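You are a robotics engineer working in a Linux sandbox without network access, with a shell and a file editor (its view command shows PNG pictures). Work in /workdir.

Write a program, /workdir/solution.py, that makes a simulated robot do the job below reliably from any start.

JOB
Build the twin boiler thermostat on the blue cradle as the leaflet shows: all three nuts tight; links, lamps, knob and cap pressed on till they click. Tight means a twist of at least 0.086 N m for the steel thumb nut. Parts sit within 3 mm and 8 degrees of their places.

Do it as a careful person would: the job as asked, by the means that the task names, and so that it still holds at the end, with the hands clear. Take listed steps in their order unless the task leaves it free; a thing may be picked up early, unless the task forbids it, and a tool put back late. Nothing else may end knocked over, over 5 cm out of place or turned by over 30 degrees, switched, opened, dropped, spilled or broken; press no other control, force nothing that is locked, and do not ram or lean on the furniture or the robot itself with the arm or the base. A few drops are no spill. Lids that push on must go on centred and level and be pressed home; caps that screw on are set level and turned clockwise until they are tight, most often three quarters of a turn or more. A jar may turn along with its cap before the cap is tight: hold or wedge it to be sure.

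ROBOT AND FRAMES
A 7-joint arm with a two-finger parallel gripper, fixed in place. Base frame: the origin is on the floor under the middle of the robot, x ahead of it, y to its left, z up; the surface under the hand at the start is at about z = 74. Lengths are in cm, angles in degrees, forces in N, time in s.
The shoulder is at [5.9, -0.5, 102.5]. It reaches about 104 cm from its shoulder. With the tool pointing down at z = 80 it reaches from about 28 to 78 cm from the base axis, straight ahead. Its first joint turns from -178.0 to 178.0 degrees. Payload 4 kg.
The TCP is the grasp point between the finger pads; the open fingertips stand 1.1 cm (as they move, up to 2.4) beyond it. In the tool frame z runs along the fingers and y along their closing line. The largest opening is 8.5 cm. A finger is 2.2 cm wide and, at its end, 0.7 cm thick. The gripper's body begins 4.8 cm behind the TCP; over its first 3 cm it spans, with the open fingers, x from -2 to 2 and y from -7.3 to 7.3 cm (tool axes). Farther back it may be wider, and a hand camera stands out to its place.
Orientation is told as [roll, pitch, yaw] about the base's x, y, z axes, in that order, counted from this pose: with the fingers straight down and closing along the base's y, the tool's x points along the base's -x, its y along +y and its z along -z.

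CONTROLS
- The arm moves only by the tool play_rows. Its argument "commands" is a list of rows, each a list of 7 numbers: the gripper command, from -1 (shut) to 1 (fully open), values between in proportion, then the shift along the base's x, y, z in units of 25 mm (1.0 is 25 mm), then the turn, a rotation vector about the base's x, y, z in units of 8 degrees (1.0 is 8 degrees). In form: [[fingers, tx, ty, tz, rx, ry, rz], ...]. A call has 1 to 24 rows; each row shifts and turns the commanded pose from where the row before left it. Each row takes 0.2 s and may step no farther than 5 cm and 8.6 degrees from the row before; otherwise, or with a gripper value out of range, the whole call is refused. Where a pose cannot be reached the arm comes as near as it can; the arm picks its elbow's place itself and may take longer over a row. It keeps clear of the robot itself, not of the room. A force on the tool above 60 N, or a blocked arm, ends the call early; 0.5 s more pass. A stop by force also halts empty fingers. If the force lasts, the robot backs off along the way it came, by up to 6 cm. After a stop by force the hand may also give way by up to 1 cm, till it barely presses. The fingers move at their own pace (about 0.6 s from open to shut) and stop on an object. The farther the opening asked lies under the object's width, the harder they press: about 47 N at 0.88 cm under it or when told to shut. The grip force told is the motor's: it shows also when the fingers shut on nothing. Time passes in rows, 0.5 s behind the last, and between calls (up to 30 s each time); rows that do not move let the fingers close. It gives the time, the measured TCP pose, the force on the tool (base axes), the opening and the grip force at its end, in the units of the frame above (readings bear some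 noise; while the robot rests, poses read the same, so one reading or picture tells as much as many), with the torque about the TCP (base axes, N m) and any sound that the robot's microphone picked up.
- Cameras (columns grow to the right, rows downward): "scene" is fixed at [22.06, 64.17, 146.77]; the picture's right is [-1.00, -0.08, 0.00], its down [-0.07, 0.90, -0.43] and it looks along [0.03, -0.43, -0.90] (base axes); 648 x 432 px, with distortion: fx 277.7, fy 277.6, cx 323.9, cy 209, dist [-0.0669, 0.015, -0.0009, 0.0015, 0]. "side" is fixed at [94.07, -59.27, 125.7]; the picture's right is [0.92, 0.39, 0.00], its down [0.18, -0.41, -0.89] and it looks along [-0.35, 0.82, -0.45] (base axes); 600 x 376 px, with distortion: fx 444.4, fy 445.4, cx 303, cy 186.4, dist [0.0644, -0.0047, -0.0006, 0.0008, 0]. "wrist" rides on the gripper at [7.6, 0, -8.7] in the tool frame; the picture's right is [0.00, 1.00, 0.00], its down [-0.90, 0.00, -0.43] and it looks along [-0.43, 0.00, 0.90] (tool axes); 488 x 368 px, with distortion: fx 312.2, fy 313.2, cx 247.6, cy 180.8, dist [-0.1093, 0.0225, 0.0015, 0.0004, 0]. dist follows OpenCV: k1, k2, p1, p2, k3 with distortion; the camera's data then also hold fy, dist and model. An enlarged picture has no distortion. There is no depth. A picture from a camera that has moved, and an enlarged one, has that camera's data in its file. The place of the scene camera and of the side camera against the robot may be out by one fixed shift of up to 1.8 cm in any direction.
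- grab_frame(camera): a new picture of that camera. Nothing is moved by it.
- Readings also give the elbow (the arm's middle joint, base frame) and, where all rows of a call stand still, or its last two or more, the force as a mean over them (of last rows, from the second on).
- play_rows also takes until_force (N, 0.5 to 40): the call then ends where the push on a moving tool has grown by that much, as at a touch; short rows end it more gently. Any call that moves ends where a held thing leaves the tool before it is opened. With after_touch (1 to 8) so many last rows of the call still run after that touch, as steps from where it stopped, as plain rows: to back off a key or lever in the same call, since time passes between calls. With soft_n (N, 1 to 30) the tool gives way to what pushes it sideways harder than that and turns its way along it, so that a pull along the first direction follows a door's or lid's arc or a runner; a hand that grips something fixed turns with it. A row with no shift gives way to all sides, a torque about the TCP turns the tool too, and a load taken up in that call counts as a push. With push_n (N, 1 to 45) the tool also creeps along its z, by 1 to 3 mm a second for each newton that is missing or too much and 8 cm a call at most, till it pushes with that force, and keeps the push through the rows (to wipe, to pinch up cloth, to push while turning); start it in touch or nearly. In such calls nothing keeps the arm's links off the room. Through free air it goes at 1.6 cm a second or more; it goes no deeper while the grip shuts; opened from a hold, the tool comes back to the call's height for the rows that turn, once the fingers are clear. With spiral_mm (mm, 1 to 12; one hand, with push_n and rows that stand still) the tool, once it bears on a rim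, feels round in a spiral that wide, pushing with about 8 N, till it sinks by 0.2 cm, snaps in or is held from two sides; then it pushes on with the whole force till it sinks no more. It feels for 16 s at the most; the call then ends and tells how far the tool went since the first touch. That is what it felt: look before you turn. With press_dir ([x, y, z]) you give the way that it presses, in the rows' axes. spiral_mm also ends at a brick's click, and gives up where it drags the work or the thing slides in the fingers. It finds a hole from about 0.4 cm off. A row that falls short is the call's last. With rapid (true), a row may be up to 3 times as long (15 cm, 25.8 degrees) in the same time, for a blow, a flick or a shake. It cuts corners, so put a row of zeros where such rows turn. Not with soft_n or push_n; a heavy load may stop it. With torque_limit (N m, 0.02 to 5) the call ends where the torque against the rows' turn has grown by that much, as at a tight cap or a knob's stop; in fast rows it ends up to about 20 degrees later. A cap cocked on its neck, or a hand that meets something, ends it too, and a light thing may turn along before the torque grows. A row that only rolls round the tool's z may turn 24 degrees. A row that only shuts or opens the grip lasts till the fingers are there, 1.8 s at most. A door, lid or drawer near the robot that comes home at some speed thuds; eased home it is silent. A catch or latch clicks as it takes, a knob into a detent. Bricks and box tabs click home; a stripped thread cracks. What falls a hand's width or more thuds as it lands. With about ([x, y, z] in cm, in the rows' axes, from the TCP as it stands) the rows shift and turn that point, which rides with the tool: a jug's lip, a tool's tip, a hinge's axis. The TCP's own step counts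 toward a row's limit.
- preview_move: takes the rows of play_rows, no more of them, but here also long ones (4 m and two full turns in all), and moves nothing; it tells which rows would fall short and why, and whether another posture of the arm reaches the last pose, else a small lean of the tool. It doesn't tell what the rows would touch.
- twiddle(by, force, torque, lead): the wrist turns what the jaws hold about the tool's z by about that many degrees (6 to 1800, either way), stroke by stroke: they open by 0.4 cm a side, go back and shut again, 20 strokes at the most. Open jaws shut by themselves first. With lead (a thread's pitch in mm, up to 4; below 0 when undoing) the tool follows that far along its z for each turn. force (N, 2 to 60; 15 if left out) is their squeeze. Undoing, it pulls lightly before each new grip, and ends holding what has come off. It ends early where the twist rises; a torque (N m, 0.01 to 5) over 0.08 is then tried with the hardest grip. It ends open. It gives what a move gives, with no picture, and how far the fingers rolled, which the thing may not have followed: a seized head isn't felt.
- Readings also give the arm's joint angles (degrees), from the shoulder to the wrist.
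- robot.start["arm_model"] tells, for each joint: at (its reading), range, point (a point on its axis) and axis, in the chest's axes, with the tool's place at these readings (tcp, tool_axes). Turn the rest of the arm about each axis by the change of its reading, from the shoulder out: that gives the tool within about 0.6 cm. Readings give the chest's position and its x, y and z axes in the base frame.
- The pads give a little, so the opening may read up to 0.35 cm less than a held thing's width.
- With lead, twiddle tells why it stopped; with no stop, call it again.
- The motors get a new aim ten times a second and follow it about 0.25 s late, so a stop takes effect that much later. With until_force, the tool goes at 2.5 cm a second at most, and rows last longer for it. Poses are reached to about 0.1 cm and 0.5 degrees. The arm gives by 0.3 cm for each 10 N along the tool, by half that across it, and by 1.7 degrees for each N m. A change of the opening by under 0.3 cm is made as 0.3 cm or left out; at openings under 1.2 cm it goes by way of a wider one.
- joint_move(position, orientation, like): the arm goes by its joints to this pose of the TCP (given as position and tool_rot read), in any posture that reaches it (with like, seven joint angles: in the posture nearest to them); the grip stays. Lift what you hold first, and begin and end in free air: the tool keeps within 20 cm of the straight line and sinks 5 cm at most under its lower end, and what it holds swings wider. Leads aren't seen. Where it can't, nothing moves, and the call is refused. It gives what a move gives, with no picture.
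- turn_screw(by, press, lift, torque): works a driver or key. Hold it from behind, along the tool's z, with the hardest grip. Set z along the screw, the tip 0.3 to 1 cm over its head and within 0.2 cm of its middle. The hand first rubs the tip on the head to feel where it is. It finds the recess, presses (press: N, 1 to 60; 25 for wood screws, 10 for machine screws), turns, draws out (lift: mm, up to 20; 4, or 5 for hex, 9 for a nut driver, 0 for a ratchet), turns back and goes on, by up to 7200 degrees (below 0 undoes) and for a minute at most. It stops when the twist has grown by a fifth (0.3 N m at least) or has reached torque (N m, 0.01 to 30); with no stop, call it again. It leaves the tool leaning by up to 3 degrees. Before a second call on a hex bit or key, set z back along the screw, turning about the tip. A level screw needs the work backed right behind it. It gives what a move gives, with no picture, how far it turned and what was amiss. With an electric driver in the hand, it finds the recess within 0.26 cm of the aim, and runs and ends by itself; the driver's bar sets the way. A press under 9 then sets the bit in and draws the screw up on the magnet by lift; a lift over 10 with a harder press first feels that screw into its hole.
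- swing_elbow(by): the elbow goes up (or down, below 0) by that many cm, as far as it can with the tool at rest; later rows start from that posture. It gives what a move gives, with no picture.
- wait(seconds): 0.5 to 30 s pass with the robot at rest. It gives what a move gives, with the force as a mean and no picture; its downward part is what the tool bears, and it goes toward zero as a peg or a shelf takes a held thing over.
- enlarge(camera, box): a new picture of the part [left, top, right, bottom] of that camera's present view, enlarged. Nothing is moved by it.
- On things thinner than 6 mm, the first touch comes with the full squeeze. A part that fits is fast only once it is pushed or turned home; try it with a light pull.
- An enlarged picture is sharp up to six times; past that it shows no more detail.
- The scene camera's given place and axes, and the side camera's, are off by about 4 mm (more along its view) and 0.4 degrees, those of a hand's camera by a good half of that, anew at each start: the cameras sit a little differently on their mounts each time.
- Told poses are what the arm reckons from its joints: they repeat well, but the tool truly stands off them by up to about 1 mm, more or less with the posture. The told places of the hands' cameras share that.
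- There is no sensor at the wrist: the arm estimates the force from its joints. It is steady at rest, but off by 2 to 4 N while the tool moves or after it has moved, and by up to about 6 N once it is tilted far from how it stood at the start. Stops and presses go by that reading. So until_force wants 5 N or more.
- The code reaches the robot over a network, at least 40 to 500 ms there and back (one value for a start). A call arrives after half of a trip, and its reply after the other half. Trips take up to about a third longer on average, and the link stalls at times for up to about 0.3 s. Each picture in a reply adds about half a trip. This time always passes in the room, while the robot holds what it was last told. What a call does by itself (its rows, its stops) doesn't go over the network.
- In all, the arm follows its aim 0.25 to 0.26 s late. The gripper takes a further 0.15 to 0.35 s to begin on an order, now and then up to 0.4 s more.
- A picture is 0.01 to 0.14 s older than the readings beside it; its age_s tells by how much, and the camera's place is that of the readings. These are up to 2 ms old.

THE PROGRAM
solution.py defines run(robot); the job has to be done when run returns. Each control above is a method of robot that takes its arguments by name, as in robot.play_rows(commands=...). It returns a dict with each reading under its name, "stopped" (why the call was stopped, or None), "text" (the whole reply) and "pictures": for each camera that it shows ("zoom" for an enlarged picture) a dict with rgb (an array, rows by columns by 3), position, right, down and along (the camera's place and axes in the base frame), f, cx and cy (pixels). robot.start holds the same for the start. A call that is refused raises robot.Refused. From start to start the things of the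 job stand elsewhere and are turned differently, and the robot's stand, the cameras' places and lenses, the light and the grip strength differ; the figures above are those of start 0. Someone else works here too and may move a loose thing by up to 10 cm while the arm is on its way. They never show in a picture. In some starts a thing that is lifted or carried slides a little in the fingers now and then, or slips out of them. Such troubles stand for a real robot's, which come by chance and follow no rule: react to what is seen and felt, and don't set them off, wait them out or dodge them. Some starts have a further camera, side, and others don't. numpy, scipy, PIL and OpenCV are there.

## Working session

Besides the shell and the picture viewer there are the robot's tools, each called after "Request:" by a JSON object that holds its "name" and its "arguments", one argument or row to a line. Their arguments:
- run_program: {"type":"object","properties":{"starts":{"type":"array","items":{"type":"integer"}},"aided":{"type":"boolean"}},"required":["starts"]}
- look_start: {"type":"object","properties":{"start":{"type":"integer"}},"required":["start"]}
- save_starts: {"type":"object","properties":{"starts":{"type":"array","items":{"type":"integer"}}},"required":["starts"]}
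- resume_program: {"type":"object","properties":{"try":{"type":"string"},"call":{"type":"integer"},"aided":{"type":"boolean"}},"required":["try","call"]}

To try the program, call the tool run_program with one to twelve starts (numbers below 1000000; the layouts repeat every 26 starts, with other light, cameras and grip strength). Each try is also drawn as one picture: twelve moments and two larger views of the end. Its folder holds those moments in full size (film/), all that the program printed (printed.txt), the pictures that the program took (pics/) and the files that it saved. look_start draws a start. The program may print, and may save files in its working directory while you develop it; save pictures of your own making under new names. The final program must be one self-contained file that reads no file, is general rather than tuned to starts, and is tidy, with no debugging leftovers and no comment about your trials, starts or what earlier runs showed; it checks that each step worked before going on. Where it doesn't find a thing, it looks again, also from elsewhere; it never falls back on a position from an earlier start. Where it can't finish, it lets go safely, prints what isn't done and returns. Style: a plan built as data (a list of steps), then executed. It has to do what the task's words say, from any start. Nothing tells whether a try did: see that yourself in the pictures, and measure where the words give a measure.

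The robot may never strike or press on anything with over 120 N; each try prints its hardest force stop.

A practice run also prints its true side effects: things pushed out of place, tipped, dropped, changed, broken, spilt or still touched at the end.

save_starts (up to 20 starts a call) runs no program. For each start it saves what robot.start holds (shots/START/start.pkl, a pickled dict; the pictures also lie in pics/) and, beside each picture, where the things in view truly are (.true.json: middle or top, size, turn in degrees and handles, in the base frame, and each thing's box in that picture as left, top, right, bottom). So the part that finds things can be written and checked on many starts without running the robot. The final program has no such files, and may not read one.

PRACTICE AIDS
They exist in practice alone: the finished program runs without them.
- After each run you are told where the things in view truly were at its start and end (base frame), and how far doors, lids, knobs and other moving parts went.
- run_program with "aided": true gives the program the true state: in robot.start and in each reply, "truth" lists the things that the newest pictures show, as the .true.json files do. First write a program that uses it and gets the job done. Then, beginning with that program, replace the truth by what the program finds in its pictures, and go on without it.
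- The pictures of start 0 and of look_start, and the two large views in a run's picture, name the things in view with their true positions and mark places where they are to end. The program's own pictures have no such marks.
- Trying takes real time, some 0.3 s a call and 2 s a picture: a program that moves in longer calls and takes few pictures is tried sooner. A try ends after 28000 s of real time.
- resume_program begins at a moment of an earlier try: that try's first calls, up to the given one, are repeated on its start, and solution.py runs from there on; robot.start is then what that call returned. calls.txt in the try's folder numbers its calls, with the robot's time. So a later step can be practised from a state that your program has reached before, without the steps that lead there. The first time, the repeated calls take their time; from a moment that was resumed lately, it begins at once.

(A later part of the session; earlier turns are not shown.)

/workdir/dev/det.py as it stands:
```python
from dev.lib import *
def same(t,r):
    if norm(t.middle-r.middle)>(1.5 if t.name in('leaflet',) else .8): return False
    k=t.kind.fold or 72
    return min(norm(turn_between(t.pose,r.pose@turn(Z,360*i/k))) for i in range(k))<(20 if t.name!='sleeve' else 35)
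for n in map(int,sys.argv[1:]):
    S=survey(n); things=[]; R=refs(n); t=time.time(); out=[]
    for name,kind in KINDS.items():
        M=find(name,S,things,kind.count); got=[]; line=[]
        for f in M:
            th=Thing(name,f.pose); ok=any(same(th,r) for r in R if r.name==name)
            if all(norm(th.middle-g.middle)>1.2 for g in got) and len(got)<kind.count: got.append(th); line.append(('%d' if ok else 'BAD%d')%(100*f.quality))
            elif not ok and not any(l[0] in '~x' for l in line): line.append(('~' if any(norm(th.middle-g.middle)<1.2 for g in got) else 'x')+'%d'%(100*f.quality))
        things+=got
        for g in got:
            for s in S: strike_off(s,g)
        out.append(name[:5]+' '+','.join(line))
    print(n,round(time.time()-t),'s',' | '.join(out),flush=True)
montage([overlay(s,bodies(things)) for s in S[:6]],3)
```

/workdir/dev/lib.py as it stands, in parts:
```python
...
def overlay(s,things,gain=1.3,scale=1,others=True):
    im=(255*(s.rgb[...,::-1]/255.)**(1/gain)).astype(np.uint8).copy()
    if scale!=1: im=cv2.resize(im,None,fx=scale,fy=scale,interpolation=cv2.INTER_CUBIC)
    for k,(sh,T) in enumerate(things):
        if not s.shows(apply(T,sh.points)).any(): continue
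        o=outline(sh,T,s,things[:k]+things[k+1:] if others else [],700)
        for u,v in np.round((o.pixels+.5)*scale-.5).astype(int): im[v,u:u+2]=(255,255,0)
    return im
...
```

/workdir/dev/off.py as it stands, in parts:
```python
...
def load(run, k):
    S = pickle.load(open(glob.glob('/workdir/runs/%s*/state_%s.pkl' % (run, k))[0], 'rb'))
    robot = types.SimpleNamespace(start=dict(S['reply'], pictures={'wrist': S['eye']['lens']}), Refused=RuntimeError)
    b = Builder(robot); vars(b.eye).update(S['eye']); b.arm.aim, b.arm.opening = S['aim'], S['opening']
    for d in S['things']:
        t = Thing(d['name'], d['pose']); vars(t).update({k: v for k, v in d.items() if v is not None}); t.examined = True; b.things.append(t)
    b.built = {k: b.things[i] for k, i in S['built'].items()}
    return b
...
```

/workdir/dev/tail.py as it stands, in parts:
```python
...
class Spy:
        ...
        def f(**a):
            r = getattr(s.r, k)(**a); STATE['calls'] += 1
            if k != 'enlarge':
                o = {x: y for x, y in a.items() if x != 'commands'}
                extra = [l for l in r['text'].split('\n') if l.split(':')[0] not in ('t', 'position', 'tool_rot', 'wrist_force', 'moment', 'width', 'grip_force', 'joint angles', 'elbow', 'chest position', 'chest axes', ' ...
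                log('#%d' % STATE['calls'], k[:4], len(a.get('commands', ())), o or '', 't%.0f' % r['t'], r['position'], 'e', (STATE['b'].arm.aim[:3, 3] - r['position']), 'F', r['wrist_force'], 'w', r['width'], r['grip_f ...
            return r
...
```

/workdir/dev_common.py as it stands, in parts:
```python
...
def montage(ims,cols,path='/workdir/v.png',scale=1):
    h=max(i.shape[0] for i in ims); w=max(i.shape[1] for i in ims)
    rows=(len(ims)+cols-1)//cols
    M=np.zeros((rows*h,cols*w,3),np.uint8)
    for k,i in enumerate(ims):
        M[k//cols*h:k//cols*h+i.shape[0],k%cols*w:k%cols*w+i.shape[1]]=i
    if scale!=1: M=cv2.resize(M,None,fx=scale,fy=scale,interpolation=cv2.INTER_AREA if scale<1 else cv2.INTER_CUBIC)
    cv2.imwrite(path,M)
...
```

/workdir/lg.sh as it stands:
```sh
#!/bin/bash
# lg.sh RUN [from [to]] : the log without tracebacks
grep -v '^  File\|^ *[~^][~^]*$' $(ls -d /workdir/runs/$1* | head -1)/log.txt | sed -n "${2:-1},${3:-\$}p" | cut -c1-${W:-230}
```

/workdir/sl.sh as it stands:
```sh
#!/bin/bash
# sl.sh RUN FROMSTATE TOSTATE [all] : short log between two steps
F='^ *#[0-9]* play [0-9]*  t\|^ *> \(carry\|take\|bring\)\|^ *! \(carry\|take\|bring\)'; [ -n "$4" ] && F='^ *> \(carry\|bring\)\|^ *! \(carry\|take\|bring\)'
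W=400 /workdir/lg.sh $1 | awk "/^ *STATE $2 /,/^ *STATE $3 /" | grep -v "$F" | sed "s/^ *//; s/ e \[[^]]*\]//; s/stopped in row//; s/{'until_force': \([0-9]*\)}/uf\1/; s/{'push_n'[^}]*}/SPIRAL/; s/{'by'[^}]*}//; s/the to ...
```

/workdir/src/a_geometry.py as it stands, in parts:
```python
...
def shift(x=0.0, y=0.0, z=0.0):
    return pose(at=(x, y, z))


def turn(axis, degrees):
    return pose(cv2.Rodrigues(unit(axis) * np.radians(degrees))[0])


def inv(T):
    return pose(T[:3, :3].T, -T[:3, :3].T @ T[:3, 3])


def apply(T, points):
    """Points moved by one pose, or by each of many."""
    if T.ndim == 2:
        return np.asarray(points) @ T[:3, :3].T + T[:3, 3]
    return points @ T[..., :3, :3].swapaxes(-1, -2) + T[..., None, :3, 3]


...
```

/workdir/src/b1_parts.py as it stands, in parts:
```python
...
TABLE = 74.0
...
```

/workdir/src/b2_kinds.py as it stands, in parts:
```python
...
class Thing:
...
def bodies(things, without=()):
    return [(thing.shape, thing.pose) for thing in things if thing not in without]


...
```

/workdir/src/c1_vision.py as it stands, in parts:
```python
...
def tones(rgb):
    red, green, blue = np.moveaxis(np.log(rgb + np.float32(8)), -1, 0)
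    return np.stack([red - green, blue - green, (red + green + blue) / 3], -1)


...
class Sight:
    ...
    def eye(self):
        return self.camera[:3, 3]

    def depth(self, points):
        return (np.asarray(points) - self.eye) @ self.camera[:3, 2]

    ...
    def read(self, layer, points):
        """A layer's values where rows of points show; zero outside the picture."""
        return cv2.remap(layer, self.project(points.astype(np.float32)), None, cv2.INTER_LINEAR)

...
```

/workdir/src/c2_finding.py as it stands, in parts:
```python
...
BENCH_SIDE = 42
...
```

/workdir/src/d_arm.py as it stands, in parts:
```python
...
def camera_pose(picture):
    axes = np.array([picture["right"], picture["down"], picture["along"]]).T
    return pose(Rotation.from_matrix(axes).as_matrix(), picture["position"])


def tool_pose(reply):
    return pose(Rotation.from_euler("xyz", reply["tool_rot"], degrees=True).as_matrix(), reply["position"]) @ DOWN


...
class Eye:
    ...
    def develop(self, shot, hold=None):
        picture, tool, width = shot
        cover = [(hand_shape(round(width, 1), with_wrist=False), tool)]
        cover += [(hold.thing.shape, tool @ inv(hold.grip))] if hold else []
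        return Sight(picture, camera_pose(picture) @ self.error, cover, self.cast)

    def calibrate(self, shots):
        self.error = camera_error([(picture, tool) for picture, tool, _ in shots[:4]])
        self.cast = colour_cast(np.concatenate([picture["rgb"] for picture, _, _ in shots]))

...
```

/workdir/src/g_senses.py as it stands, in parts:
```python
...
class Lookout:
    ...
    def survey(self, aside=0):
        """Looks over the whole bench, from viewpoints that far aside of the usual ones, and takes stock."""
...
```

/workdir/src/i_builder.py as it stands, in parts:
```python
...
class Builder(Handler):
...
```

```bash
cd /workdir && cat src/i_builder.py
```

```text
# ---------------------------------------------------------------------------------------------
# Doing the steps
# ---------------------------------------------------------------------------------------------
SWEEP = 100          # degrees that the fingers turn a nut in one stroke
PITCH = 0.08         # of the studs' thread
THREAD = 0.48        # how far above its seat a nut meets the thread
TIGHT = 0.12         # N m, with a margin over the twist that the job asks for
ATTEMPTS = 8


class Builder(Handler):
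    def __init__(self, robot):
        super().__init__(robot)
        self.built = {}

    def set(self, step, T):
        thing = self.hold.thing
        self.insert(T, step.stroke, 0.25)
        self.let_go(T)
        self.back_off()
        self.inspect(thing)

    def press(self, step, T):
        arm, thing = self.arm, self.hold.thing
        self.insert(T, step.stroke, step.stroke - 0.2)
        home = arm.push_home(self.height_over(T), (22, 40))
        self.let_go(T)
        self.back_off()
        self.inspect(thing, 0 if home else step.stroke)
        if not home and not self.press_with_tips(thing):
            raise Trouble(f"the {thing.name} does not go home")

    def press_with_tips(self, thing):
        """Presses on a thing's top with the shut fingers, and tells if it is home."""
        arm, top = self.arm, thing.pose @ shift(z=thing.shape.high[2] + fingertip(0))
        tool = min((top @ turn(Z, a) @ DOWN for a in range(0, 360, 15)),
                   key=lambda T: norm(turn_between(arm.tool, T)) / 90 + strain(T)
                   - 5 * room(hand_shape(0.0), moved(T, -0.3 * Z), self.others(thing), 0.4))
        arm.grip(0)
        self.travel(moved(tool, 3 * Z))
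        home = arm.push_home(arm.tool[2, 3] - tool[2, 3], (30, 40, 40), stride=0.3)
        left = arm.tool[2, 3] - tool[2, 3]
        self.back_off()
        return home or left < 0.15

    def screw(self, step, T):
        """Starts a nut, runs it down with light strokes, and has the wrist confirm that it is tight."""
        arm, (nut, _, width) = self.arm, self.hold
        self.insert(T, step.stroke, THREAD + 0.15)
        start, axis = arm.aim, T[:3, 3]
        arm.follow([moved(spun(start, -SWEEP * Z, axis), -0.2 * Z)])
        self.let_go(T)
        home = moved(spun(start, swing(start[:3, 2], -Z), axis), 0)
        home[:3, 3] = axis + (fingertip(width) + 0.3) * Z
        for turned in range(SWEEP, int(1.7 * 360 * THREAD / PITCH), 2 * SWEEP):
            arm.follow([home])
            arm.spin(width, SWEEP, 2)
            if turned > 0.75 * 360 * THREAD / PITCH:
                arm.follow([spun(home, -0.3 * SWEEP * Z, axis)])
                if arm.tighten(0.4 * SWEEP, TIGHT, PITCH):
                    break
        else:
            self.back_off()
            self.inspect(nut)
            raise Trouble("the nut does not get tight")
        self.back_off()
        self.inspect(nut)

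    def clear_seat(self, part, seat):
        """Puts aside the loose things that would be in the part's way, or shut in by it."""
        placed = Thing(part.name, seat.pose)
        for thing in self.loose():
            space = gap((placed.shape, placed.pose), (thing.shape, thing.pose), 8)
            if thing is not part and space < 8:
                then = [t for t in self.things if t is not part] + [placed]
                if space < 0.5 or self.choose_grip(thing, None, then)[0] is None:
                    self.carry(thing, None)

    def stock_up(self, name, attempt):
        """Looks for what is lost, and for the part that is needed if it isn't known where it is."""
        lost = self.lost is not None
        if lost:
            self.look_round()
        missing = any(sum(t.name == key for t in self.things) < kind.count for key, kind in KINDS.items())
        if lost and missing or not self.loose(name) or "cradle" not in self.built:
            self.survey(6 * (attempt % 3 - 1) if attempt else 0)
        for cradle in (t for t in self.things if t.name == "cradle"):
            cradle.built_in, self.built["cradle"] = True, cradle
        if not self.loose(name) or "cradle" not in self.built:
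            self.mirages = []
            raise Trouble(f"the {name if 'cradle' in self.built else 'cradle'} is not to be seen")

    def do(self, step, attempt):
        if self.hold and (self.hold.thing.name != step.part or attempt % 3 == 2):
            self.carry(self.hold.thing, None)
        if not self.hold:
            self.stock_up(step.part, attempt)
        holder = self.built[step.holder]
        seat = Place(step.seat, step.stroke, LEAN[step.finish], holder, SWEEP * (step.finish == "screw"))
        part = self.hold.thing if self.hold else min(self.loose(step.part), key=lambda t: norm(t.middle - seat.pose[:3, 3]))
        if not self.hold:
            self.clear_seat(part, seat)
        getattr(self, step.finish)(step, self.carry(part, seat))
        part.pose, part.built_in, self.built[step.label] = seat.pose, True, part

    def complete(self, step):
        """Does a step, trying again as long as that makes sense, and tells if it is done."""
        for attempt in range(ATTEMPTS):
            try:
                self.do(step, attempt)
                return True
            except (Trouble, self.arm.robot.Refused) as trouble:
                print(f"{step.label}: {trouble}")
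        return False

    def withdraw(self):
        """Puts down what the hand still holds, and takes the hand clear."""
        try:
            if self.hold:
                self.carry(self.hold.thing, None)
        except Trouble as trouble:
            print(trouble)
        self.arm.follow([raised(self.arm.aim, TABLE + 28)])


def run(robot):
    builder = Builder(robot)
    for number, step in enumerate(PLAN):
        if not builder.complete(step):
            print("Not done:", ", ".join(rest.label for rest in PLAN[number:]))
            break
    builder.withdraw()
```

```bash
cd /workdir && W=200 ./lg.sh 022_start6 1 90 | grep -v '^ *#'; cat det.py dev_common.py mont.py; ls runs/022_start6 | head -20; ls runs/022_start6/pics | head
```

```text
> do back plate (0s)
 > survey (0s)
  find cradle (False,) [0.7] [52.28 23.94 77.5 ] [-0. -0.  1.]
  find tray (False,) [0.78, 0.75, 0.75] [67.54 -6.24 74.6 ] [-0. -0.  1.]
  find rack (False,) [0.65, 0.65, 0.5] [35.59 45.6  77.17] [0. 0. 1.]
  find leaflet (False,) [0.69, 0.64, 0.63] [72.49 41.91 87.35] [ 0.   -0.01  1.  ]
  find hood (False,) [0.8, 0.79, 0.78] [85.58 10.29 76.88] [0.   0.01 1.  ]
  find plate (False,) [0.78, 0.77, 0.77] [23.97 37.38 77.59] [0. 0. 1.]
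  find control (False,) [0.7, 0.55, 0.36] [59.46 33.38 75.64] [-1.   -0.   -0.01]
  find limiter (False,) [0.48, 0.26, 0.23] [28.53 21.55 76.33] [ 0.02  1.   -0.  ]
  find bar (False,) [0.89, 0.88, 0.21] [36.95 63.79 74.4 ] [-0.  0.  1.]
  find sleeve (False,) [0.82, 0.46, 0.37] [37.58 22.53 77.  ] [-0.02 -0.    1.  ]
  find sleeve (False,) [0.46, 0.37, 0.35] [ 98.01 -33.27  74.74] [-0.86 -0.5   0.05]
  find knob (False,) [0.69] [68.18 -8.25 75.28] [-0.   -0.01  1.  ]
  find link (False,) [0.72, 0.72, 0.66] [63.19 -3.23 75.17] [-0.01  0.01  1.  ]
  find link (False,) [0.66, 0.62, 0.62] [60.07  0.63 75.34] [ 0.01 -0.    1.  ]
  find terminal (False,) [0.68, 0.62, 0.14] [68.2   0.87 75.73] [-0.    0.01  1.  ]
  find terminal (False,) [0.62, 0.29, 0.14] [65.05  4.74 75.86] [-0.02  0.    1.  ]
  find gland (False,) [0.59, 0.58, 0.57] [71.86 -3.58 75.21] [ 0. -0.  1.]
  find gland (False,) [0.57, 0.35, 0.34] [75.35 -7.85 75.22] [ 0. -0.  1.]
  find green lamp (False,) [0.66, 0.66, 0.49] [26.17 53.03 80.48] [0.01 0.01 1.  ]
  find red lamp (False,) [0.69, 0.67, 0.66] [29.32 50.56 80.56] [0.01 0.01 1.  ]
  find cap (False,) [0.53, 0.27, 0.2] [ 70.9  -15.06  75.31] [-0.  0.  1.]
  find nut (False,) [0.75, 0.7, 0.66] [ 64.31 -12.09  74.79] [-0. -0.  1.]
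  find nut (False,) [0.7, 0.66, 0.22] [60.82 -7.8  74.81] [-0. -0.  1.]
  find nut (False,) [0.66, 0.24, 0.24] [57.35 -3.49 75.06] [ 0.   -0.01  1.  ]
  stock: dropped [] missing []
 > carry plate (66s)
  > take plate (66s)
   f001 plate q0.87 s0.82 v0.84 [ 0.01  0.14  0.01 -0.04  0.27  0.12]
   f002 plate q0.85 s0.80 v0.84 [ 0.   -0.    0.01 -0.    0.    0.03]
  > bring (83s)
   f003 cradle q0.69 s0.50 v0.42 [ 0.02  0.11  0.01  0.01 -0.01 -0.08]
   f004 cradle q0.69 s0.50 v0.42 [ 0.02  0.11  0.01  0.01 -0.01 -0.08]
   f005 plate q0.86 s0.86 v0.63 [-0.   -0.05 -0.05 -0.01  0.04  0.39]
   f006 plate q0.86 s0.86 v0.63 [-0.   -0.05 -0.06 -0.01  0.    0.38]
 > set back plate (94s)
 = lower 0.05
 f007 plate q0.83 s0.78 v0.85 [-0.01  0.02 -0.01 -0.08  0.12 -0.09]
= inspect -0.01
STATE 1 call 48
> do left sleeve (99s)
> carry sleeve (99s)
> take sleeve (99s)
 f008 sleeve q0.89 s0.86 v0.93 [ 0.07  0.16  0.04 -0.42  0.18  3.57]
 f009 sleeve q0.86 s0.81 v0.94 [ 0.    0.01  0.   -0.   -0.    0.02]
> bring (106s)
 f010 plate q0.80 s0.77 v0.60 [ 0.    0.02 -0.   -0.   -0.    0.11]
 f011 sleeve q0.76 s0.71 v0.94 [-0.02 -0.04  0.    0.59 -0.22 -0.26]
 f012 sleeve q0.76 s0.71 v0.94 [-0.01 -0.05 -0.02  0.62 -0.26 -0.42]
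> set left sleeve (116s)
= lower 0.03
f013 sleeve q0.87 s0.88 v0.53 [ 0.02  0.05  0.01  0.41  0.51 -0.09]
= inspect 0.01
STATE 2 call 65
from dev.lib import *
def same(t,r):
    if norm(t.middle-r.middle)>(1.5 if t.name in('leaflet',) else .9): return False
    k=t.kind.fold or 72
    return min(norm(turn_between(t.pose,r.pose@turn(Z,360*i/k))) for i in range(k))<(20 if t.name!='sleeve' else 35)
for n in map(int,sys.argv[1:]):
    S=survey(n,('wide','tile')); things=[]; R=refs(n); t=time.time(); out=[]
    for name,kind in KINDS.items():
        line=[]
        for i in range(kind.count):
            M=find(name,S,things)
            if not M: line.append('NONE'); break
            g=Thing(name,M[0].pose); ok=lambda f:any(same(Thing(name,f.pose),r) for r in R if r.name==name)
            line.append(('%d' if ok(M[0]) else 'BAD%d')%(100*M[0].quality))
            for f in [f for f in M[1:] if not ok(f)][:1]: line[-1]+=('~' if norm(Thing(name,f.pose).middle-g.middle)<1.2 else 'x')+'%d'%(100*f.quality)
            things.append(g)
            for s in S: strike_off(s,g)
        out.append(name[:5]+' '+','.join(line))
    print(n,round(time.time()-t),'s',' | '.join(out),flush=True)
    pickle.dump([(t.name,t.pose) for t in things],open(f'/tmp/things{n}.pkl','wb'))
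import numpy as np, cv2
def proj(p, X):
    X=np.asarray(X,float)-np.array(p['position'])
    R=np.array([p['right'],p['down'],p['along']])
    c=X@R.T
    x=c[...,0]/c[...,2]; y=c[...,1]/c[...,2]
    if 'dist' in p:
        k1,k2,p1,p2,k3=p['dist']; r2=x*x+y*y; s=1+k1*r2+k2*r2*r2
        x,y=x*s+2*p1*x*y+p2*(r2+2*x*x), y*s+p1*(r2+2*y*y)+2*p2*x*y
    return np.stack([p['f']*x+p['cx'],p.get('fy',p['f'])*y+p['cy']],-1)
def montage(ims,cols,path='/workdir/v.png',scale=1):
    h=max(i.shape[0] for i in ims); w=max(i.shape[1] for i in ims)
    rows=(len(ims)+cols-1)//cols
    M=np.zeros((rows*h,cols*w,3),np.uint8)
    for k,i in enumerate(ims):
        M[k//cols*h:k//cols*h+i.shape[0],k%cols*w:k%cols*w+i.shape[1]]=i
    if scale!=1: M=cv2.resize(M,None,fx=scale,fy=scale,interpolation=cv2.INTER_AREA if scale<1 else cv2.INTER_CUBIC)
    cv2.imwrite(path,M)
import pickle
from scipy.spatial.transform import Rotation as Rot
def load(f): return pickle.load(open(f if f.endswith('.pkl') else f+'.pkl','rb'))
def rectify(p,O,ea,eb,ra,rb,s=40,grid=1.,gain=1.,lab=1):
    a,b=np.meshgrid(np.arange(ra[0],ra[1],1/s),np.arange(rb[1],rb[0],-1/s))
    X=np.array(O)+a[...,None]*np.array(ea)+b[...,None]*np.array(eb)
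    uv=proj(p,X).astype(np.float32)
    im=cv2.remap(p['rgb'][...,::-1].copy(),uv[...,0],uv[...,1],cv2.INTER_CUBIC)
    im=(255*(im/255.)**(1/gain)).astype(np.uint8); o=im.copy()
    for k in np.arange(np.ceil(ra[0]/grid)*grid,ra[1],grid):
        x=int(round((k-ra[0])*s)); cv2.line(o,(x,0),(x,im.shape[0]),(255,255,0),1)
    for k in np.arange(np.ceil(rb[0]/grid)*grid,rb[1],grid):
        y=int(round((rb[1]-k)*s)); cv2.line(o,(0,y),(im.shape[1],y),(255,255,0),1)
    im=cv2.addWeighted(im,.7,o,.3,0)
    for k in np.arange(np.ceil(ra[0]/lab)*lab,ra[1],lab): cv2.putText(im,'%g'%k,(int((k-ra[0])*s)+1,11),0,.38,(0,255,255),1)
    for k in np.arange(np.ceil(rb[0]/lab)*lab,rb[1],lab): cv2.putText(im,'%g'%k,(1,int((rb[1]-k)*s)-1),0,.38,(0,255,255),1)
    return im
def toolR(p): return Rot.from_euler('xyz',p['rot'],degrees=True).as_matrix()@np.diag([-1.,1,-1])
import sys,glob
from dev_common import *
cols=int(sys.argv[1]); fs=[]
for g in sys.argv[2:]: fs+=sorted(glob.glob(g))
ims=[]
for f in fs:
    im=cv2.imread(f); cv2.putText(im,f.split('/')[-1][:-4],(3,14),0,.5,(0,255,255),1); ims.append(im)
montage(ims,cols)
calls.txt
f001.jpg
f001.pkl
f002.jpg
f002.pkl
f003.jpg
f003.pkl
f004.jpg
f004.pkl
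f005.jpg
f005.pkl
f006.jpg
f006.pkl
f007.jpg
f007.pkl
f008.jpg
f008.pkl
f009.jpg
f009.pkl
f010.jpg
000_scene.json
000_scene.png
000_side.json
000_side.png
000_wrist.json
000_wrist.png
005_zoom.json
005_zoom.png
006_zoom.json
006_zoom.png
```

```bash
cd /workdir && cat dev/off.py dev/stock_t.py dev/dims.py dev/ed.py; ls runs/022_start6/film; ls runs/022_start6/*.png
```

```text
"""Offline: load a state into a Builder without robot."""
import sys, pickle, glob, types, numpy as np
np.set_printoptions(precision=2, suppress=True, linewidth=200)
src = ''.join(open(f).read() for f in sorted(glob.glob('/workdir/src/*.py')))
exec(compile(src, 'src', 'exec'))
def load(run, k):
    S = pickle.load(open(glob.glob('/workdir/runs/%s*/state_%s.pkl' % (run, k))[0], 'rb'))
    robot = types.SimpleNamespace(start=dict(S['reply'], pictures={'wrist': S['eye']['lens']}), Refused=RuntimeError)
    b = Builder(robot); vars(b.eye).update(S['eye']); b.arm.aim, b.arm.opening = S['aim'], S['opening']
    for d in S['things']:
        t = Thing(d['name'], d['pose']); vars(t).update({k: v for k, v in d.items() if v is not None}); t.examined = True; b.things.append(t)
    b.built = {k: b.things[i] for k, i in S['built'].items()}
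    return b
def seat_of(b, k):
    s = PLAN[k]; return Place(s.seat, s.stroke, LEAN[s.finish], b.built[s.holder], SWEEP * (s.finish == 'screw'))
from dev.dims import *
# stock_t.py RUN/stockNNN name...
S=pickle.load(open(glob.glob('/workdir/runs/%s*.pkl'%sys.argv[1])[0],'rb'))
sights=[sight_of(d) for d in S['sights']]
things=[Thing(n,T) for n,T,_ in S['things']]
for t,s in itertools.product(things,sights): strike_off(s,t)
for name in sys.argv[2:]:
    for fallen in (False,True):
        t=time.time(); M=find(name,sights,things,fallen)
        print(name,fallen,'%.0fs'%(time.time()-t),*['| %.2f %s %s'%(f.quality,apply(f.pose,SHAPES[name].middle).round(1),f.pose[2,:3].round(1)) for f in M[:4]])
from dev.lib import *
import inspect
_src=open('/workdir/src/c1_vision.py').read(); _a=_src.index('def outline('); _b=_src.index('def surface(')
exec(_src[_a:_b].replace('def outline(','def outline2(').replace('return Outline(points, pixels, normals, slopes, weight[edge[k]])','return Outline(points, pixels, normals, slopes, weight[edge[k]]), edge[k], share[seen]'))
def sight_of(d): return Sight(d,d['camera'],[(hand_shape(round(d['width'],1),True,False),d['tool'])],d['cast'])
def kept(name,*runs,where=lambda d:True):
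    out,seen=[],set()
    for r in runs:
        for f in sorted(glob.glob(f'/workdir/runs/{r}/f*.pkl')):
            d=pickle.load(open(f,'rb')); key=(f[:-8],d['rgb'][::40,::40].tobytes())
            d['file']=f[14:-4]
            if d['name']==name and key not in seen and where(d): seen.add(key); out.append(d)
    return out
def refine(build,P,D,fix=(),sig=.1,show=6,cols=3,sigma=(.1,.1,.04,.4,.4,2),start='pose'):
    P=dict(P); P0=dict(P); names=[k for k in P if k not in fix]; n=len(names); S=[sight_of(d) for d in D]
    Ts=[d[start] for d in D]; V=np.zeros((len(D),6)); x=np.zeros(n)
    O=[[(SHAPES[a],b) for a,b in d['others']] for d in D]
    for lv,w in ((1,4),(1,3),(0,4),(0,3),(0,2),(0,2),(0,1.5)):
        sh=build(P); Dv=np.array([(build({**P,k:P[k]+1e-4}).edges[:,:2]-sh.edges[:,:2])/1e-4 for k in names])
        rows=[];res=[];wt=[]
        for i,s in enumerate(S):
            T=stepped(Ts[i],V[i],np.eye(3),apply(Ts[i],sh.middle))[0]; o,e,sr=outline2(sh,T,s,O[i],500)
            if len(o.points)<5: continue
            r,st=s.nearest_edges(o.pixels,o.normals,w,lv); J=np.zeros((len(r),n+6*len(D)))
            J[:,:n]=np.einsum('pij,ij->ip',Dv[:,e,0]*(1-sr)[:,None]+Dv[:,e,1]*sr[:,None],o.slopes@T[:3,:3])
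            J[:,n+6*i:n+6*i+6]=np.c_[o.slopes,np.radians(np.cross(o.points-apply(T,sh.middle),o.slopes))]
            rows.append(J); res.append(r); wt.append(st**2*o.weight*min(1,100/len(r)))
        J=np.vstack(rows); r=np.concatenate(res); wt=np.concatenate(wt); pri=1/np.r_[np.full(n,sig),np.tile(sigma,len(D))]**2
        cur=np.r_[x,V.ravel()]; st=np.zeros(len(cur)); c=max(1,w*2**lv*.45)
        for _ in range(6):
            W=wt/(1+((r-J@st)/c)**2)/c**2; H=(J*W[:,None]).T@J+np.diag(pri); st=np.linalg.solve(H,J.T@(W*r)-pri*cur)
        x+=st[:n]; V+=st[n:].reshape(-1,6)
        for k,v in zip(names,x): P[k]=P0[k]+v
    sd=np.sqrt(np.diag(np.linalg.inv(H))); e=np.abs(r-J@st)
    print(len(D),'pics med %.2f'%np.median(e[wt>.02]),' '.join('%s=%.3f%s'%(k,P[k],'?' if s>.015 else '') for k,s in zip(names,sd)),'dz',V[:,2].round(2))
    sh=build(P)
    return [overlay(S[i],[(sh,stepped(Ts[i],V[i],np.eye(3),apply(Ts[i],sh.middle))[0])],1.5) for i in np.linspace(0,len(D)-1,min(show,len(D))).astype(int)]
def sub(p,*pairs):
    p='/workdir/'+p; s=open(p).read()
    for a,b in zip(pairs[::2],pairs[1::2]):
        assert a in s,(p,a); s=s.replace(a,b)
    open(p,'w').write(s)
def between(p,a,b,new):
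    p='/workdir/'+p; s=open(p).read(); i=s.index(a); j=s.index(b,i) if b else len(s); open(p,'w').write(s[:i]+new+s[j:])
00_0s.png
01_18s.png
02_33s.png
03_74s.png
04_92s.png
05_103s.png
06_128s.png
07_145s.png
08_182s.png
09_223s.png
10_250s.png
11_297s.png
runs/022_start6/film.png
```

```bash
cd /workdir && cat dev/lib.py; cat runs/022_start6/pics/005_zoom.json; ls runs/022_start6/pics | wc -l; head -30 runs/022_start6/calls.txt | cut -c1-150
```

```text
import sys,glob,pickle,json,time,os
sys.path.insert(0,'/workdir')
from dev_common import load,montage,proj,rectify
for _f in sorted(glob.glob('/workdir/src/*.py')): exec(compile(open(_f).read(),_f,'exec'))
np.set_printoptions(precision=2,suppress=True,linewidth=170)
def place(x,y,z,yaw): return shift(x,y,z)@turn(Z,yaw)
def overlay(s,things,gain=1.3,scale=1,others=True):
    im=(255*(s.rgb[...,::-1]/255.)**(1/gain)).astype(np.uint8).copy()
    if scale!=1: im=cv2.resize(im,None,fx=scale,fy=scale,interpolation=cv2.INTER_CUBIC)
    for k,(sh,T) in enumerate(things):
        if not s.shows(apply(T,sh.points)).any(): continue
        o=outline(sh,T,s,things[:k]+things[k+1:] if others else [],700)
        for u,v in np.round((o.pixels+.5)*scale-.5).astype(int): im[v,u:u+2]=(255,255,0)
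    return im
def truth(n):
    th={}
    for f in glob.glob(f'/workdir/shots/{n%26}/pics/*.true.json'):
        for t in json.load(open(f))['things']: th[t['name'],tuple(t['centre'])]=t
    return list(th.values())
NAMES={'back plate':'plate','brass immersion sleeve':'sleeve','control thermostat':'control','safety limiter':'limiter','clamp bar':'bar','terminal block':'terminal','cable gland':'gland','housing hood':'hood','link plug':'link','steel thumb nut':'nut','setting knob':'knob'}
SURVEYS={0:'009_start0',3:'010_start3',**{n:f'011_start{n}' for n in (5,8,9,12,14,17,22,23)}}
def survey(n,tags=('wide',)):
    D=[p for p in load(f'/workdir/runs/{SURVEYS[n]}/survey.pkl') if p['tag'] in tags]
    cast=colour_cast(np.concatenate([p['rgb'] for p in D]))
    E=camera_error([(p,p['tool']) for p in load(f'/workdir/runs/{SURVEYS[n]}/survey.pkl') if p['tag']=='wide'][:4])
    return [Sight(p,camera_pose(p)@E,[(hand_shape(8.5,True,False),p['tool'])],cast) for p in D]
def refs(n): return [Thing(*a) for a in pickle.load(open('/workdir/dev/ref.pkl','rb'))[n]]
{"position": [60.55, 7.63, 117.95], "right": [0.1396, -0.9903, -0.0003], "down": [-0.9743, -0.1374, 0.1786], "along": [-0.1769, -0.0247, -0.9839], "f": 281.4, "cx": 248.2, "cy": 183.8, "age_s": 0.047}106
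1 5.4 s play_rows
2 10.9 s play_rows
3 11.0 s enlarge
4 11.2 s enlarge
5 11.5 s enlarge
6 14.6 s play_rows
7 14.8 s enlarge
8 15.0 s enlarge
9 15.2 s enlarge
10 18.4 s play_rows
11 18.5 s enlarge
12 18.8 s enlarge
13 19.0 s enlarge
14 21.5 s play_rows
15 21.7 s enlarge
16 21.9 s enlarge
17 22.1 s enlarge
18 25.5 s play_rows
19 25.6 s enlarge
20 25.9 s enlarge
21 26.1 s enlarge
22 29.4 s play_rows
23 29.6 s enlarge
24 29.8 s enlarge
25 30.0 s enlarge
26 33.4 s play_rows
27 33.5 s enlarge
28 33.8 s enlarge
29 34.0 s enlarge
30 62.0 s play_rows
```

```bash
cd /workdir && cat > dev/sv.py <<'EOF'
"""Offline: the first survey of a run, from its pics folder."""
from dev.lib import *
import types
def pic(f):
    d=json.load(open(f[:-4]+'.json')); d['rgb']=cv2.imread(f)[...,::-1].copy(); return d
MOUNT=None
def builder(run):
    run=glob.glob(f'/workdir/runs/{run}')[0]; w=pic(run+'/pics/000_wrist.png'); n=int(run.split('start')[-1])
    S=pickle.load(open('/workdir/shots/2/start.pkl','rb')); mount=inv(tool_pose(S))@camera_pose(S['pictures']['wrist'])
    st=glob.glob(run+'/state_*.pkl')
    if st: mount=pickle.load(open(st[0],'rb'))['eye']['mount']
    b=Builder(types.SimpleNamespace(start=S,Refused=RuntimeError)); b.eye.mount=mount; b.eye.lens=w
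    Z=[pic(f) for f in sorted(glob.glob(run+'/pics/*_zoom.png'))]
    return b,[(p,camera_pose(p)@inv(mount),8.5) for p in Z]
def first(run):
    b,shots=builder(run); shots=shots[:21]; b.eye.calibrate(shots[::3]); return b,[b.eye.develop(s) for s in shots]
EOF
cat > t.py <<'EOF'
from dev.sv import *
b,S=first('022_start6')
st=pickle.load(open('runs/022_start6/state_1.pkl','rb'))
th=[Thing(d['name'],d['pose']) for d in st['things']]
ims=[overlay(s,bodies(th),1.2) for s in S[::3]]
montage(ims,3)
EOF
python3 t.py
```

```text
(no output)
```

View /workdir/v.png

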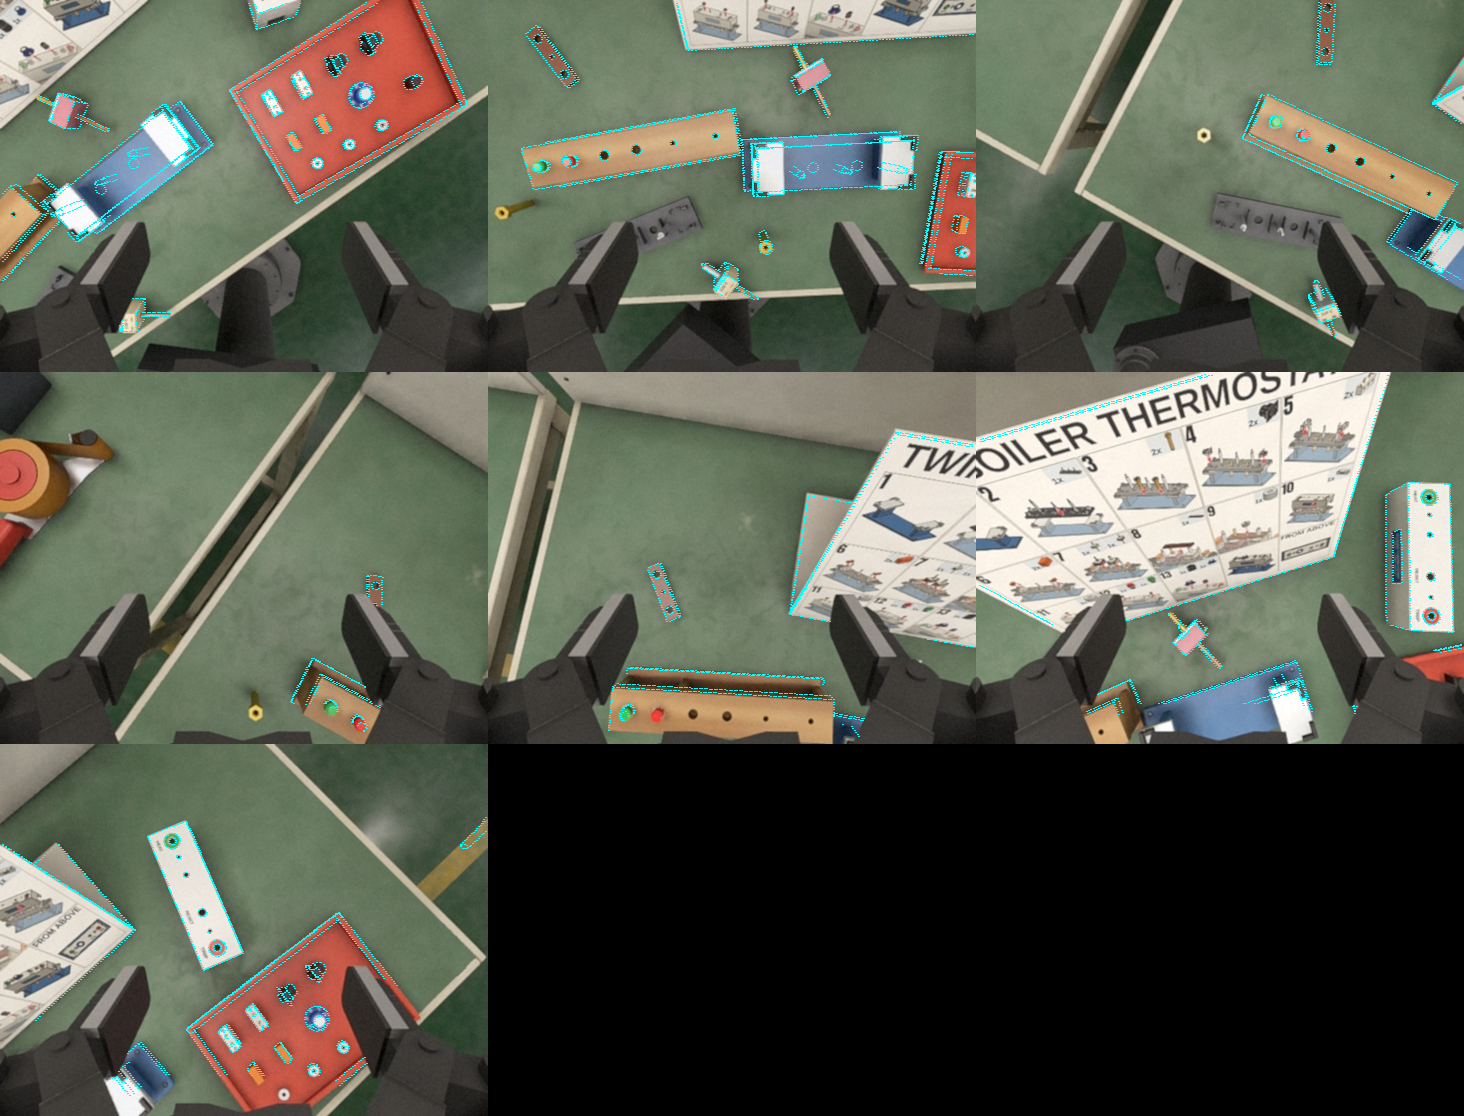

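```bash
cd /workdir && cat > t.py <<'EOF'
from dev.sv import *
def ortho(S,step=.5):
    xs,ys=np.meshgrid(np.arange(-25,125,step),np.arange(110,-50,-step)); P=np.dstack([xs,ys,np.full_like(xs,74)])
    L=[]
    for s in S:
        im=s.read(s.rgb.astype(np.float32),P); ok=(s.read(s.open.astype(np.float32),P)>.99)&(s.depth(P)>5); im[~ok]=np.nan; L.append(im)
    return np.nan_to_num(np.nanmedian(L,0))[...,::-1].astype(np.uint8)
ims=[]
import warnings; warnings.simplefilter('ignore')
for r in ('022_start1','022_start2','022_start6','022_start13'):
    b,S=first(r); ims.append(ortho(S[::3]).copy())
for n in SURVEYS: ims.append(ortho(survey(n)).copy())
montage(ims,5)
EOF
python3 t.py
```

```text
(no output)
```

View /workdir/v.png

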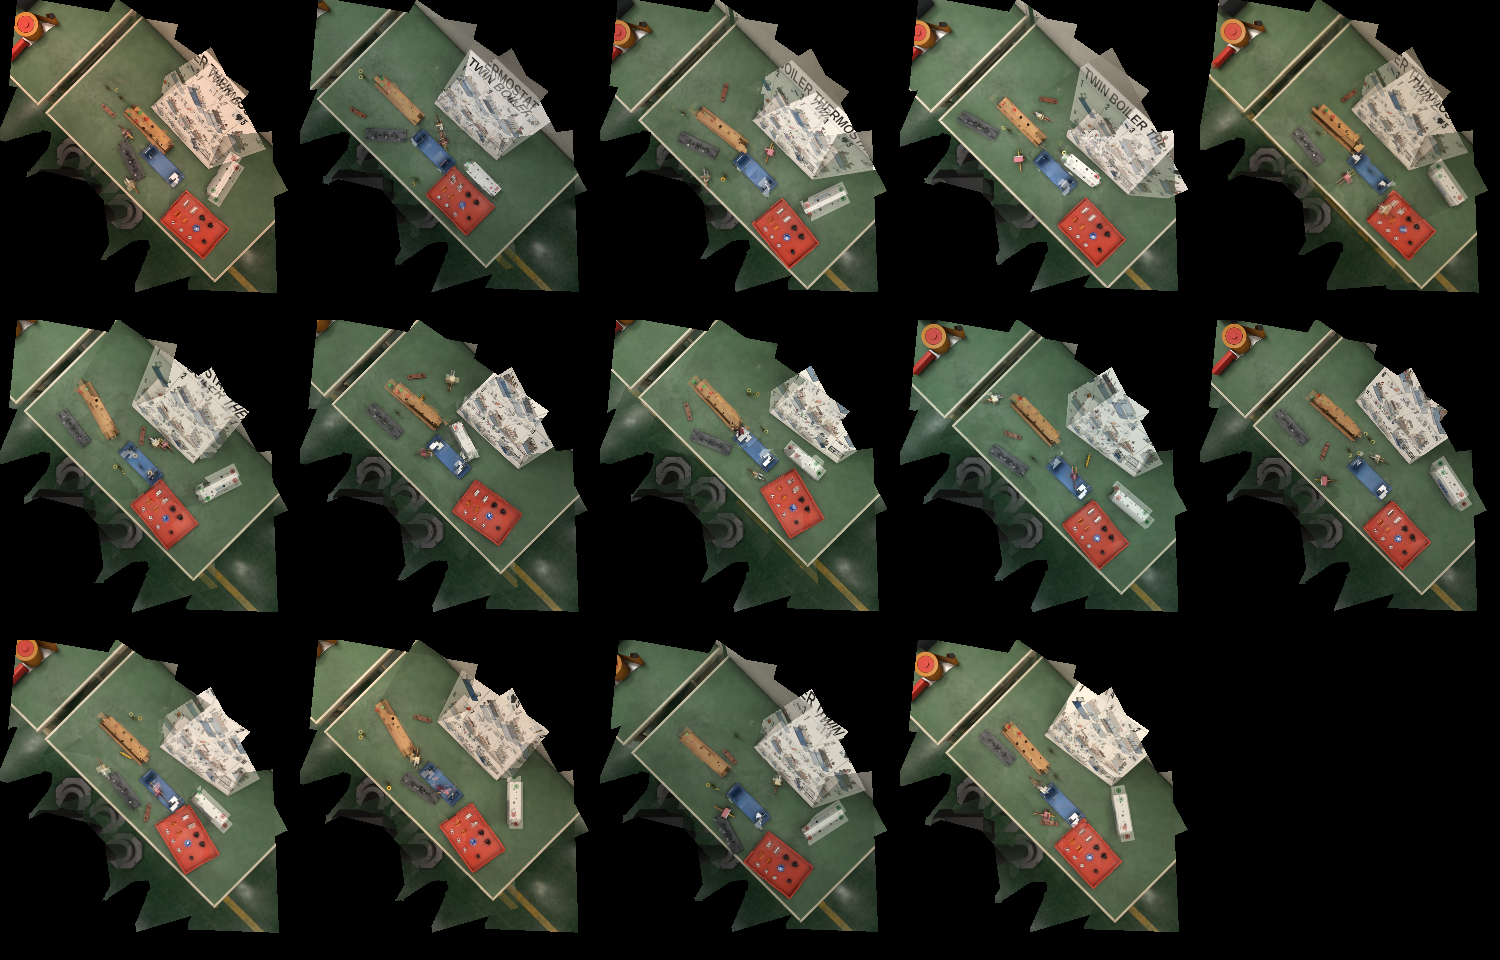

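```bash
cd /workdir && cat > t.py <<'EOF'
from dev.sv import *
def find_bench(sights):
    across, along = np.meshgrid(np.arange(15, 75, 0.4), np.arange(-90, 90, 0.4), indexing="ij")
    res=[]
    for yaw in np.arange(BENCH_SIDE - 100, BENCH_SIDE - 78, 1.0):
        P = apply(shift(z=TABLE) @ turn(Z, yaw), np.dstack([along, across, 0 * along]))
        seen = sum(s.read(s.open.astype(np.float32), P) for s in sights)
        light = sum(s.read(s.tones[..., 2] * s.open, P) for s in sights) / seen.clip(0.1)
        light[seen<.9]=np.nan
        res.append((yaw,light))
    return res
for r in ('022_start1','022_start2','022_start6','022_start13'):
    b,S=first(r); t=time.time(); R=find_bench(S[::3]); 
    best=max(R,key=lambda r:np.nanmax(np.nanmean(r[1][3:-3]-np.maximum(r[1][:-6],r[1][6:]),1)[:100]))
    L=best[1]; a=np.nanmean(L[3:-3]-np.maximum(L[:-6],L[6:]),1)[:100]; k=np.nanargmax(a)+3
    c=np.nan_to_num(np.nanmean((L[:,3:-3]-np.maximum(L[:,:-6],L[:,6:]))[k:],0)); 
    print(r,best[0],15+.4*k,a[k-8:k+3],[( -90+.4*(i+3),c[i].round(2)) for i in np.argsort(-c)[:8]],time.time()-t)
EOF
python3 t.py 2>&1 | grep -v Warn | sed 's/np.float[0-9]*//g'
```

```text
022_start1 -45.0 36.6 [-0.08 -0.86 -1.09 -1.08  0.24  0.6   0.59 -0.25 -0.61 -0.59 -0.13] [((79.60000000000002), (0.64)), ((79.20000000000002), (0.61)), ((-39.599999999999994), (0.61)), ((-39.199999999999996), (0.6)), ((-45.599999999999994), (0.6)), ((-46.0), (0.54)), ((80.0), (0.44)), ((-45.199999999999996), (0.43))] 0.240401029586792
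022_start2 -45.0 31.400000000000002 [-0.09 -0.87 -1.2  -1.14  0.01  0.58  0.57 -0.02 -0.58 -0.56 -0.23] [((64.4), (0.65)), ((64.0), (0.64)), ((-60.8), (0.6)), ((-54.4), (0.59)), ((-54.8), (0.57)), ((-60.4), (0.54)), ((-54.0), (0.41)), ((-61.2), (0.31))] 0.2472834587097168
022_start6 -45.0 31.400000000000002 [-0.12 -0.9  -1.2  -1.1   0.02  0.59  0.56 -0.04 -0.59 -0.57 -0.25] [((79.60000000000002), (0.63)), ((79.20000000000002), (0.61)), ((-45.599999999999994), (0.59)), ((-39.199999999999996), (0.59)), ((-39.599999999999994), (0.58)), ((-45.199999999999996), (0.52)), ((-38.8), (0.34)), ((-46.0), (0.28))] 0.23705816268920898
022_start13 -45.0 31.8 [-0.73 -1.22 -1.19 -0.29  0.6   0.62  0.27 -0.6  -0.61 -0.39 -0.03] [((79.20000000000002), (0.64)), ((-39.199999999999996), (0.61)), ((-45.599999999999994), (0.61)), ((-39.599999999999994), (0.59)), ((79.60000000000002), (0.58)), ((-45.199999999999996), (0.55)), ((78.80000000000001), (0.44)), ((-38.8), (0.39))] 0.24220967292785645
```

```bash
cd /workdir && grep -h -A12 '> examine' runs/02[0-2]*/log.txt runs/01[89]*/log.txt | grep 'find' | sed 's/^ *//' | awk '{print $2,$4,$5,$6,$7,$8,$9,$10}' | sort | head -70; ./sl.sh 022_start2 9 11
```

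```text
control [0.71, 0.66, 0.38] [46.3 40.21 75.32] [-1.
control [0.71, 0.68, 0.68] [46.31 40.21 75.35] [-1.
control [0.72, 0.66, 0.39] [46.3 40.19 75.36] [-1.
control [0.75, 0.75, 0.72] [34.91 30.3 75.29] [-1.
control [0.76, 0.73, 0.44] [61.82 35.97 75.15] [-1.
control [0.76, 0.76, 0.74] [37.85 43.87 75.39] [-1.
gland [0.42, 0.41, 0.41] [29.91 42.08 75.04] [0.
gland [0.55, 0.42, 0.37] [48.78 13.51 74.88] [
gland [0.71, 0.71, 0.46] [50.42 14.69 75.31] [-0.
gland []      
gland []      
green (True,) [0.79, 0.65, 0.24] [16.29 68.39 80.3
green (True,) [0.79, 0.65, 0.25] [16.29 68.37 80.31]
green (True,) [0.79, 0.65, 0.26] [16.3 68.4 80.3]
green (np.False_,) [0.56, 0.56] [26.13 53.01 80.67] [0.01
hood [0.85, 0.85, 0.85] [71.24 24.25 76.81] [-0.
limiter [0.73, 0.49, 0.45] [28.44 21.53 76.18] [0.02
limiter [0.76, 0.62, 0.62] [45.52 51.72 75.7 ]
limiter [0.79, 0.77, 0.71] [41.13 17.94 75.92] [-0.01
limiter [0.79, 0.78, 0.67] [44.97 48.22 75.99] [-0.01
limiter [0.81, 0.81, 0.65] [44.34 48.28 75.87] [-0.01
sleeve [0.38, 0.37, 0.37] [ 69.89 -39.65 74.74]
sleeve [0.38, 0.38, 0.37] [ 67.11 -36.29 74.74]
sleeve [0.38, 0.38, 0.38] [ 70.37 -37.13 74.75]
sleeve [0.39, 0.39, 0.38] [ 67.22 -38.21 74.77]
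sleeve [0.39, 0.39, 0.39] [ 69.92 -40.83 74.72]
sleeve [0.41, 0.41, 0.39] [ 68.61 -38.49 74.77]
sleeve []      
sleeve []      
terminal [0.76, 0.76, 0.52] [74.78 0.33 75.73] [-0.01
terminal [0.9, 0.9, 0.8] [50.66 20.52 75.68] [-0.02
STATE 9 call 249
> do control thermostat (452s)
f068 control q0.76 s0.67 v0.95 [ 0.05 0.07 0.03 -0.69 -0.86 -0.07]
f069 control q0.74 s0.63 v0.95 [-0. 0. -0. -0. -0. 0.03]
#254 play 6 uf9 t494 [11.28, 58.54, 76.55] F [0.7, 3.2, 0.5] w 5.25 0.1 j3 17 
f070 plate q0.79 s0.81 v0.33 [-0.02 -0.06 -0.01 -0. 0.01 0.05]
f071 control q0.37 s0.43 v0.77 [-0.02 -0.02 -0.01 0.06 -1.58 -0.58]
f072 control q0.47 s0.64 v0.77 [-0.05 -0.02 0.11 -0.3 3.46 -0.49]
> set control thermostat (476s)
#263 play 8 uf7 t511 [38.88, 37.57, 88.12] F [1.2, 0.9, -2.1] w 4.24 49.3 j3 -11 8: TOUCH
= lower 4.71
#264 play 3 SPIRAL t531 [38.88, 37.37, 83.4] F [2.1, 3.0, 6.6] w 4.24 49.8 j3 -10 : [-0.11, -0.09, -0.01]
#266 play 4 uf7 t534 [38.88, 37.37, 83.42] F [1.4, 2.4, -0.2] w 4.24 50.1 j3 -10 4: TOUCH
= lower 0.02
f073 control q0.59 s0.69 v0.29 [-0.01 -0.17 0.04 0.09 -0.16 0.09]
= inspect 0.04
STATE 10 call 269
> do safety limiter (534s)
> examine limiter (534s)
find limiter (True,) [0.79, 0.78, 0.67] [44.97 48.22 75.99] [-0.01 1. 0.02]
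f074 limiter q0.65 s0.77 v0.88 [0.13 0.01 0.09 0.46 0.99 0.23]
f075 limiter q0.60 s0.66 v0.88 [ 0.01 0.02 0.01 0. 0. -0.29]
#277 play 6 uf9 t557 [48.96, 44.92, 77.11] F [-1.8, -0.3, -2.4] w 2.0 0.0 j3 -59 
#283 join 0 t571 [43.51, 36.87, 102.79] F [-0.8, -0.2, -0.5] w 0.96 61.9 j3 -18 
! do the arm did not arrive (out of reach)
> do safety limiter (557s)
#286 join 0 t575 [43.6, 36.06, 102.43] F [0.0, 1.3, -0.2] w 0.96 61.9 j3 -7 
! do the arm did not arrive (out of reach)
> do safety limiter (561s)
f076 rack q0.58 s0.34 v0.22 [ 0.03 0.1 -0. 0. 0.01 0.66]
! do the rack does not show where it should
> do safety limiter (567s)
#291 join 0 t587 [42.94, 35.62, 101.46] F [0.4, 0.5, -0.3] w 0.96 61.9 j3 7 
! do the arm did not arrive (out of reach)
> do safety limiter (574s)
f077 plate q0.81 s0.85 v0.57 [ 0.01 -0.08 0. -0. 0.01 -0.13]
f078 limiter q0.64 s0.61 v0.84 [-0.01 -0. -0.02 0.19 0.19 0.39]
f079 limiter q0.66 s0.65 v0.84 [ 0.03 -0. -0.05 0.05 1.95 0.37]
> set safety limiter (581s)
#297 play 7 uf7 t595 [44.19, 33.33, 91.9] F [-0.7, -0.2, 1.1] w 0.96 62.4 j3 6 
#298 play 8 uf7 t597 [44.17, 33.34, 88.03] F [-0.3, 0.1, 0.3] w 0.96 61.0 j3 6 
#299 play 7 uf7 t599 [44.19, 33.35, 87.7] F [-0.7, 0.8, 2.3] w 0.96 61.6 j3 6 6: TOUCH
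= lower 0.05
f080 limiter q0.76 s0.74 v0.80 [-0. 0. 0.01 0.56 -0.31 0.08]
= inspect 0.01
STATE 11 call 302
```

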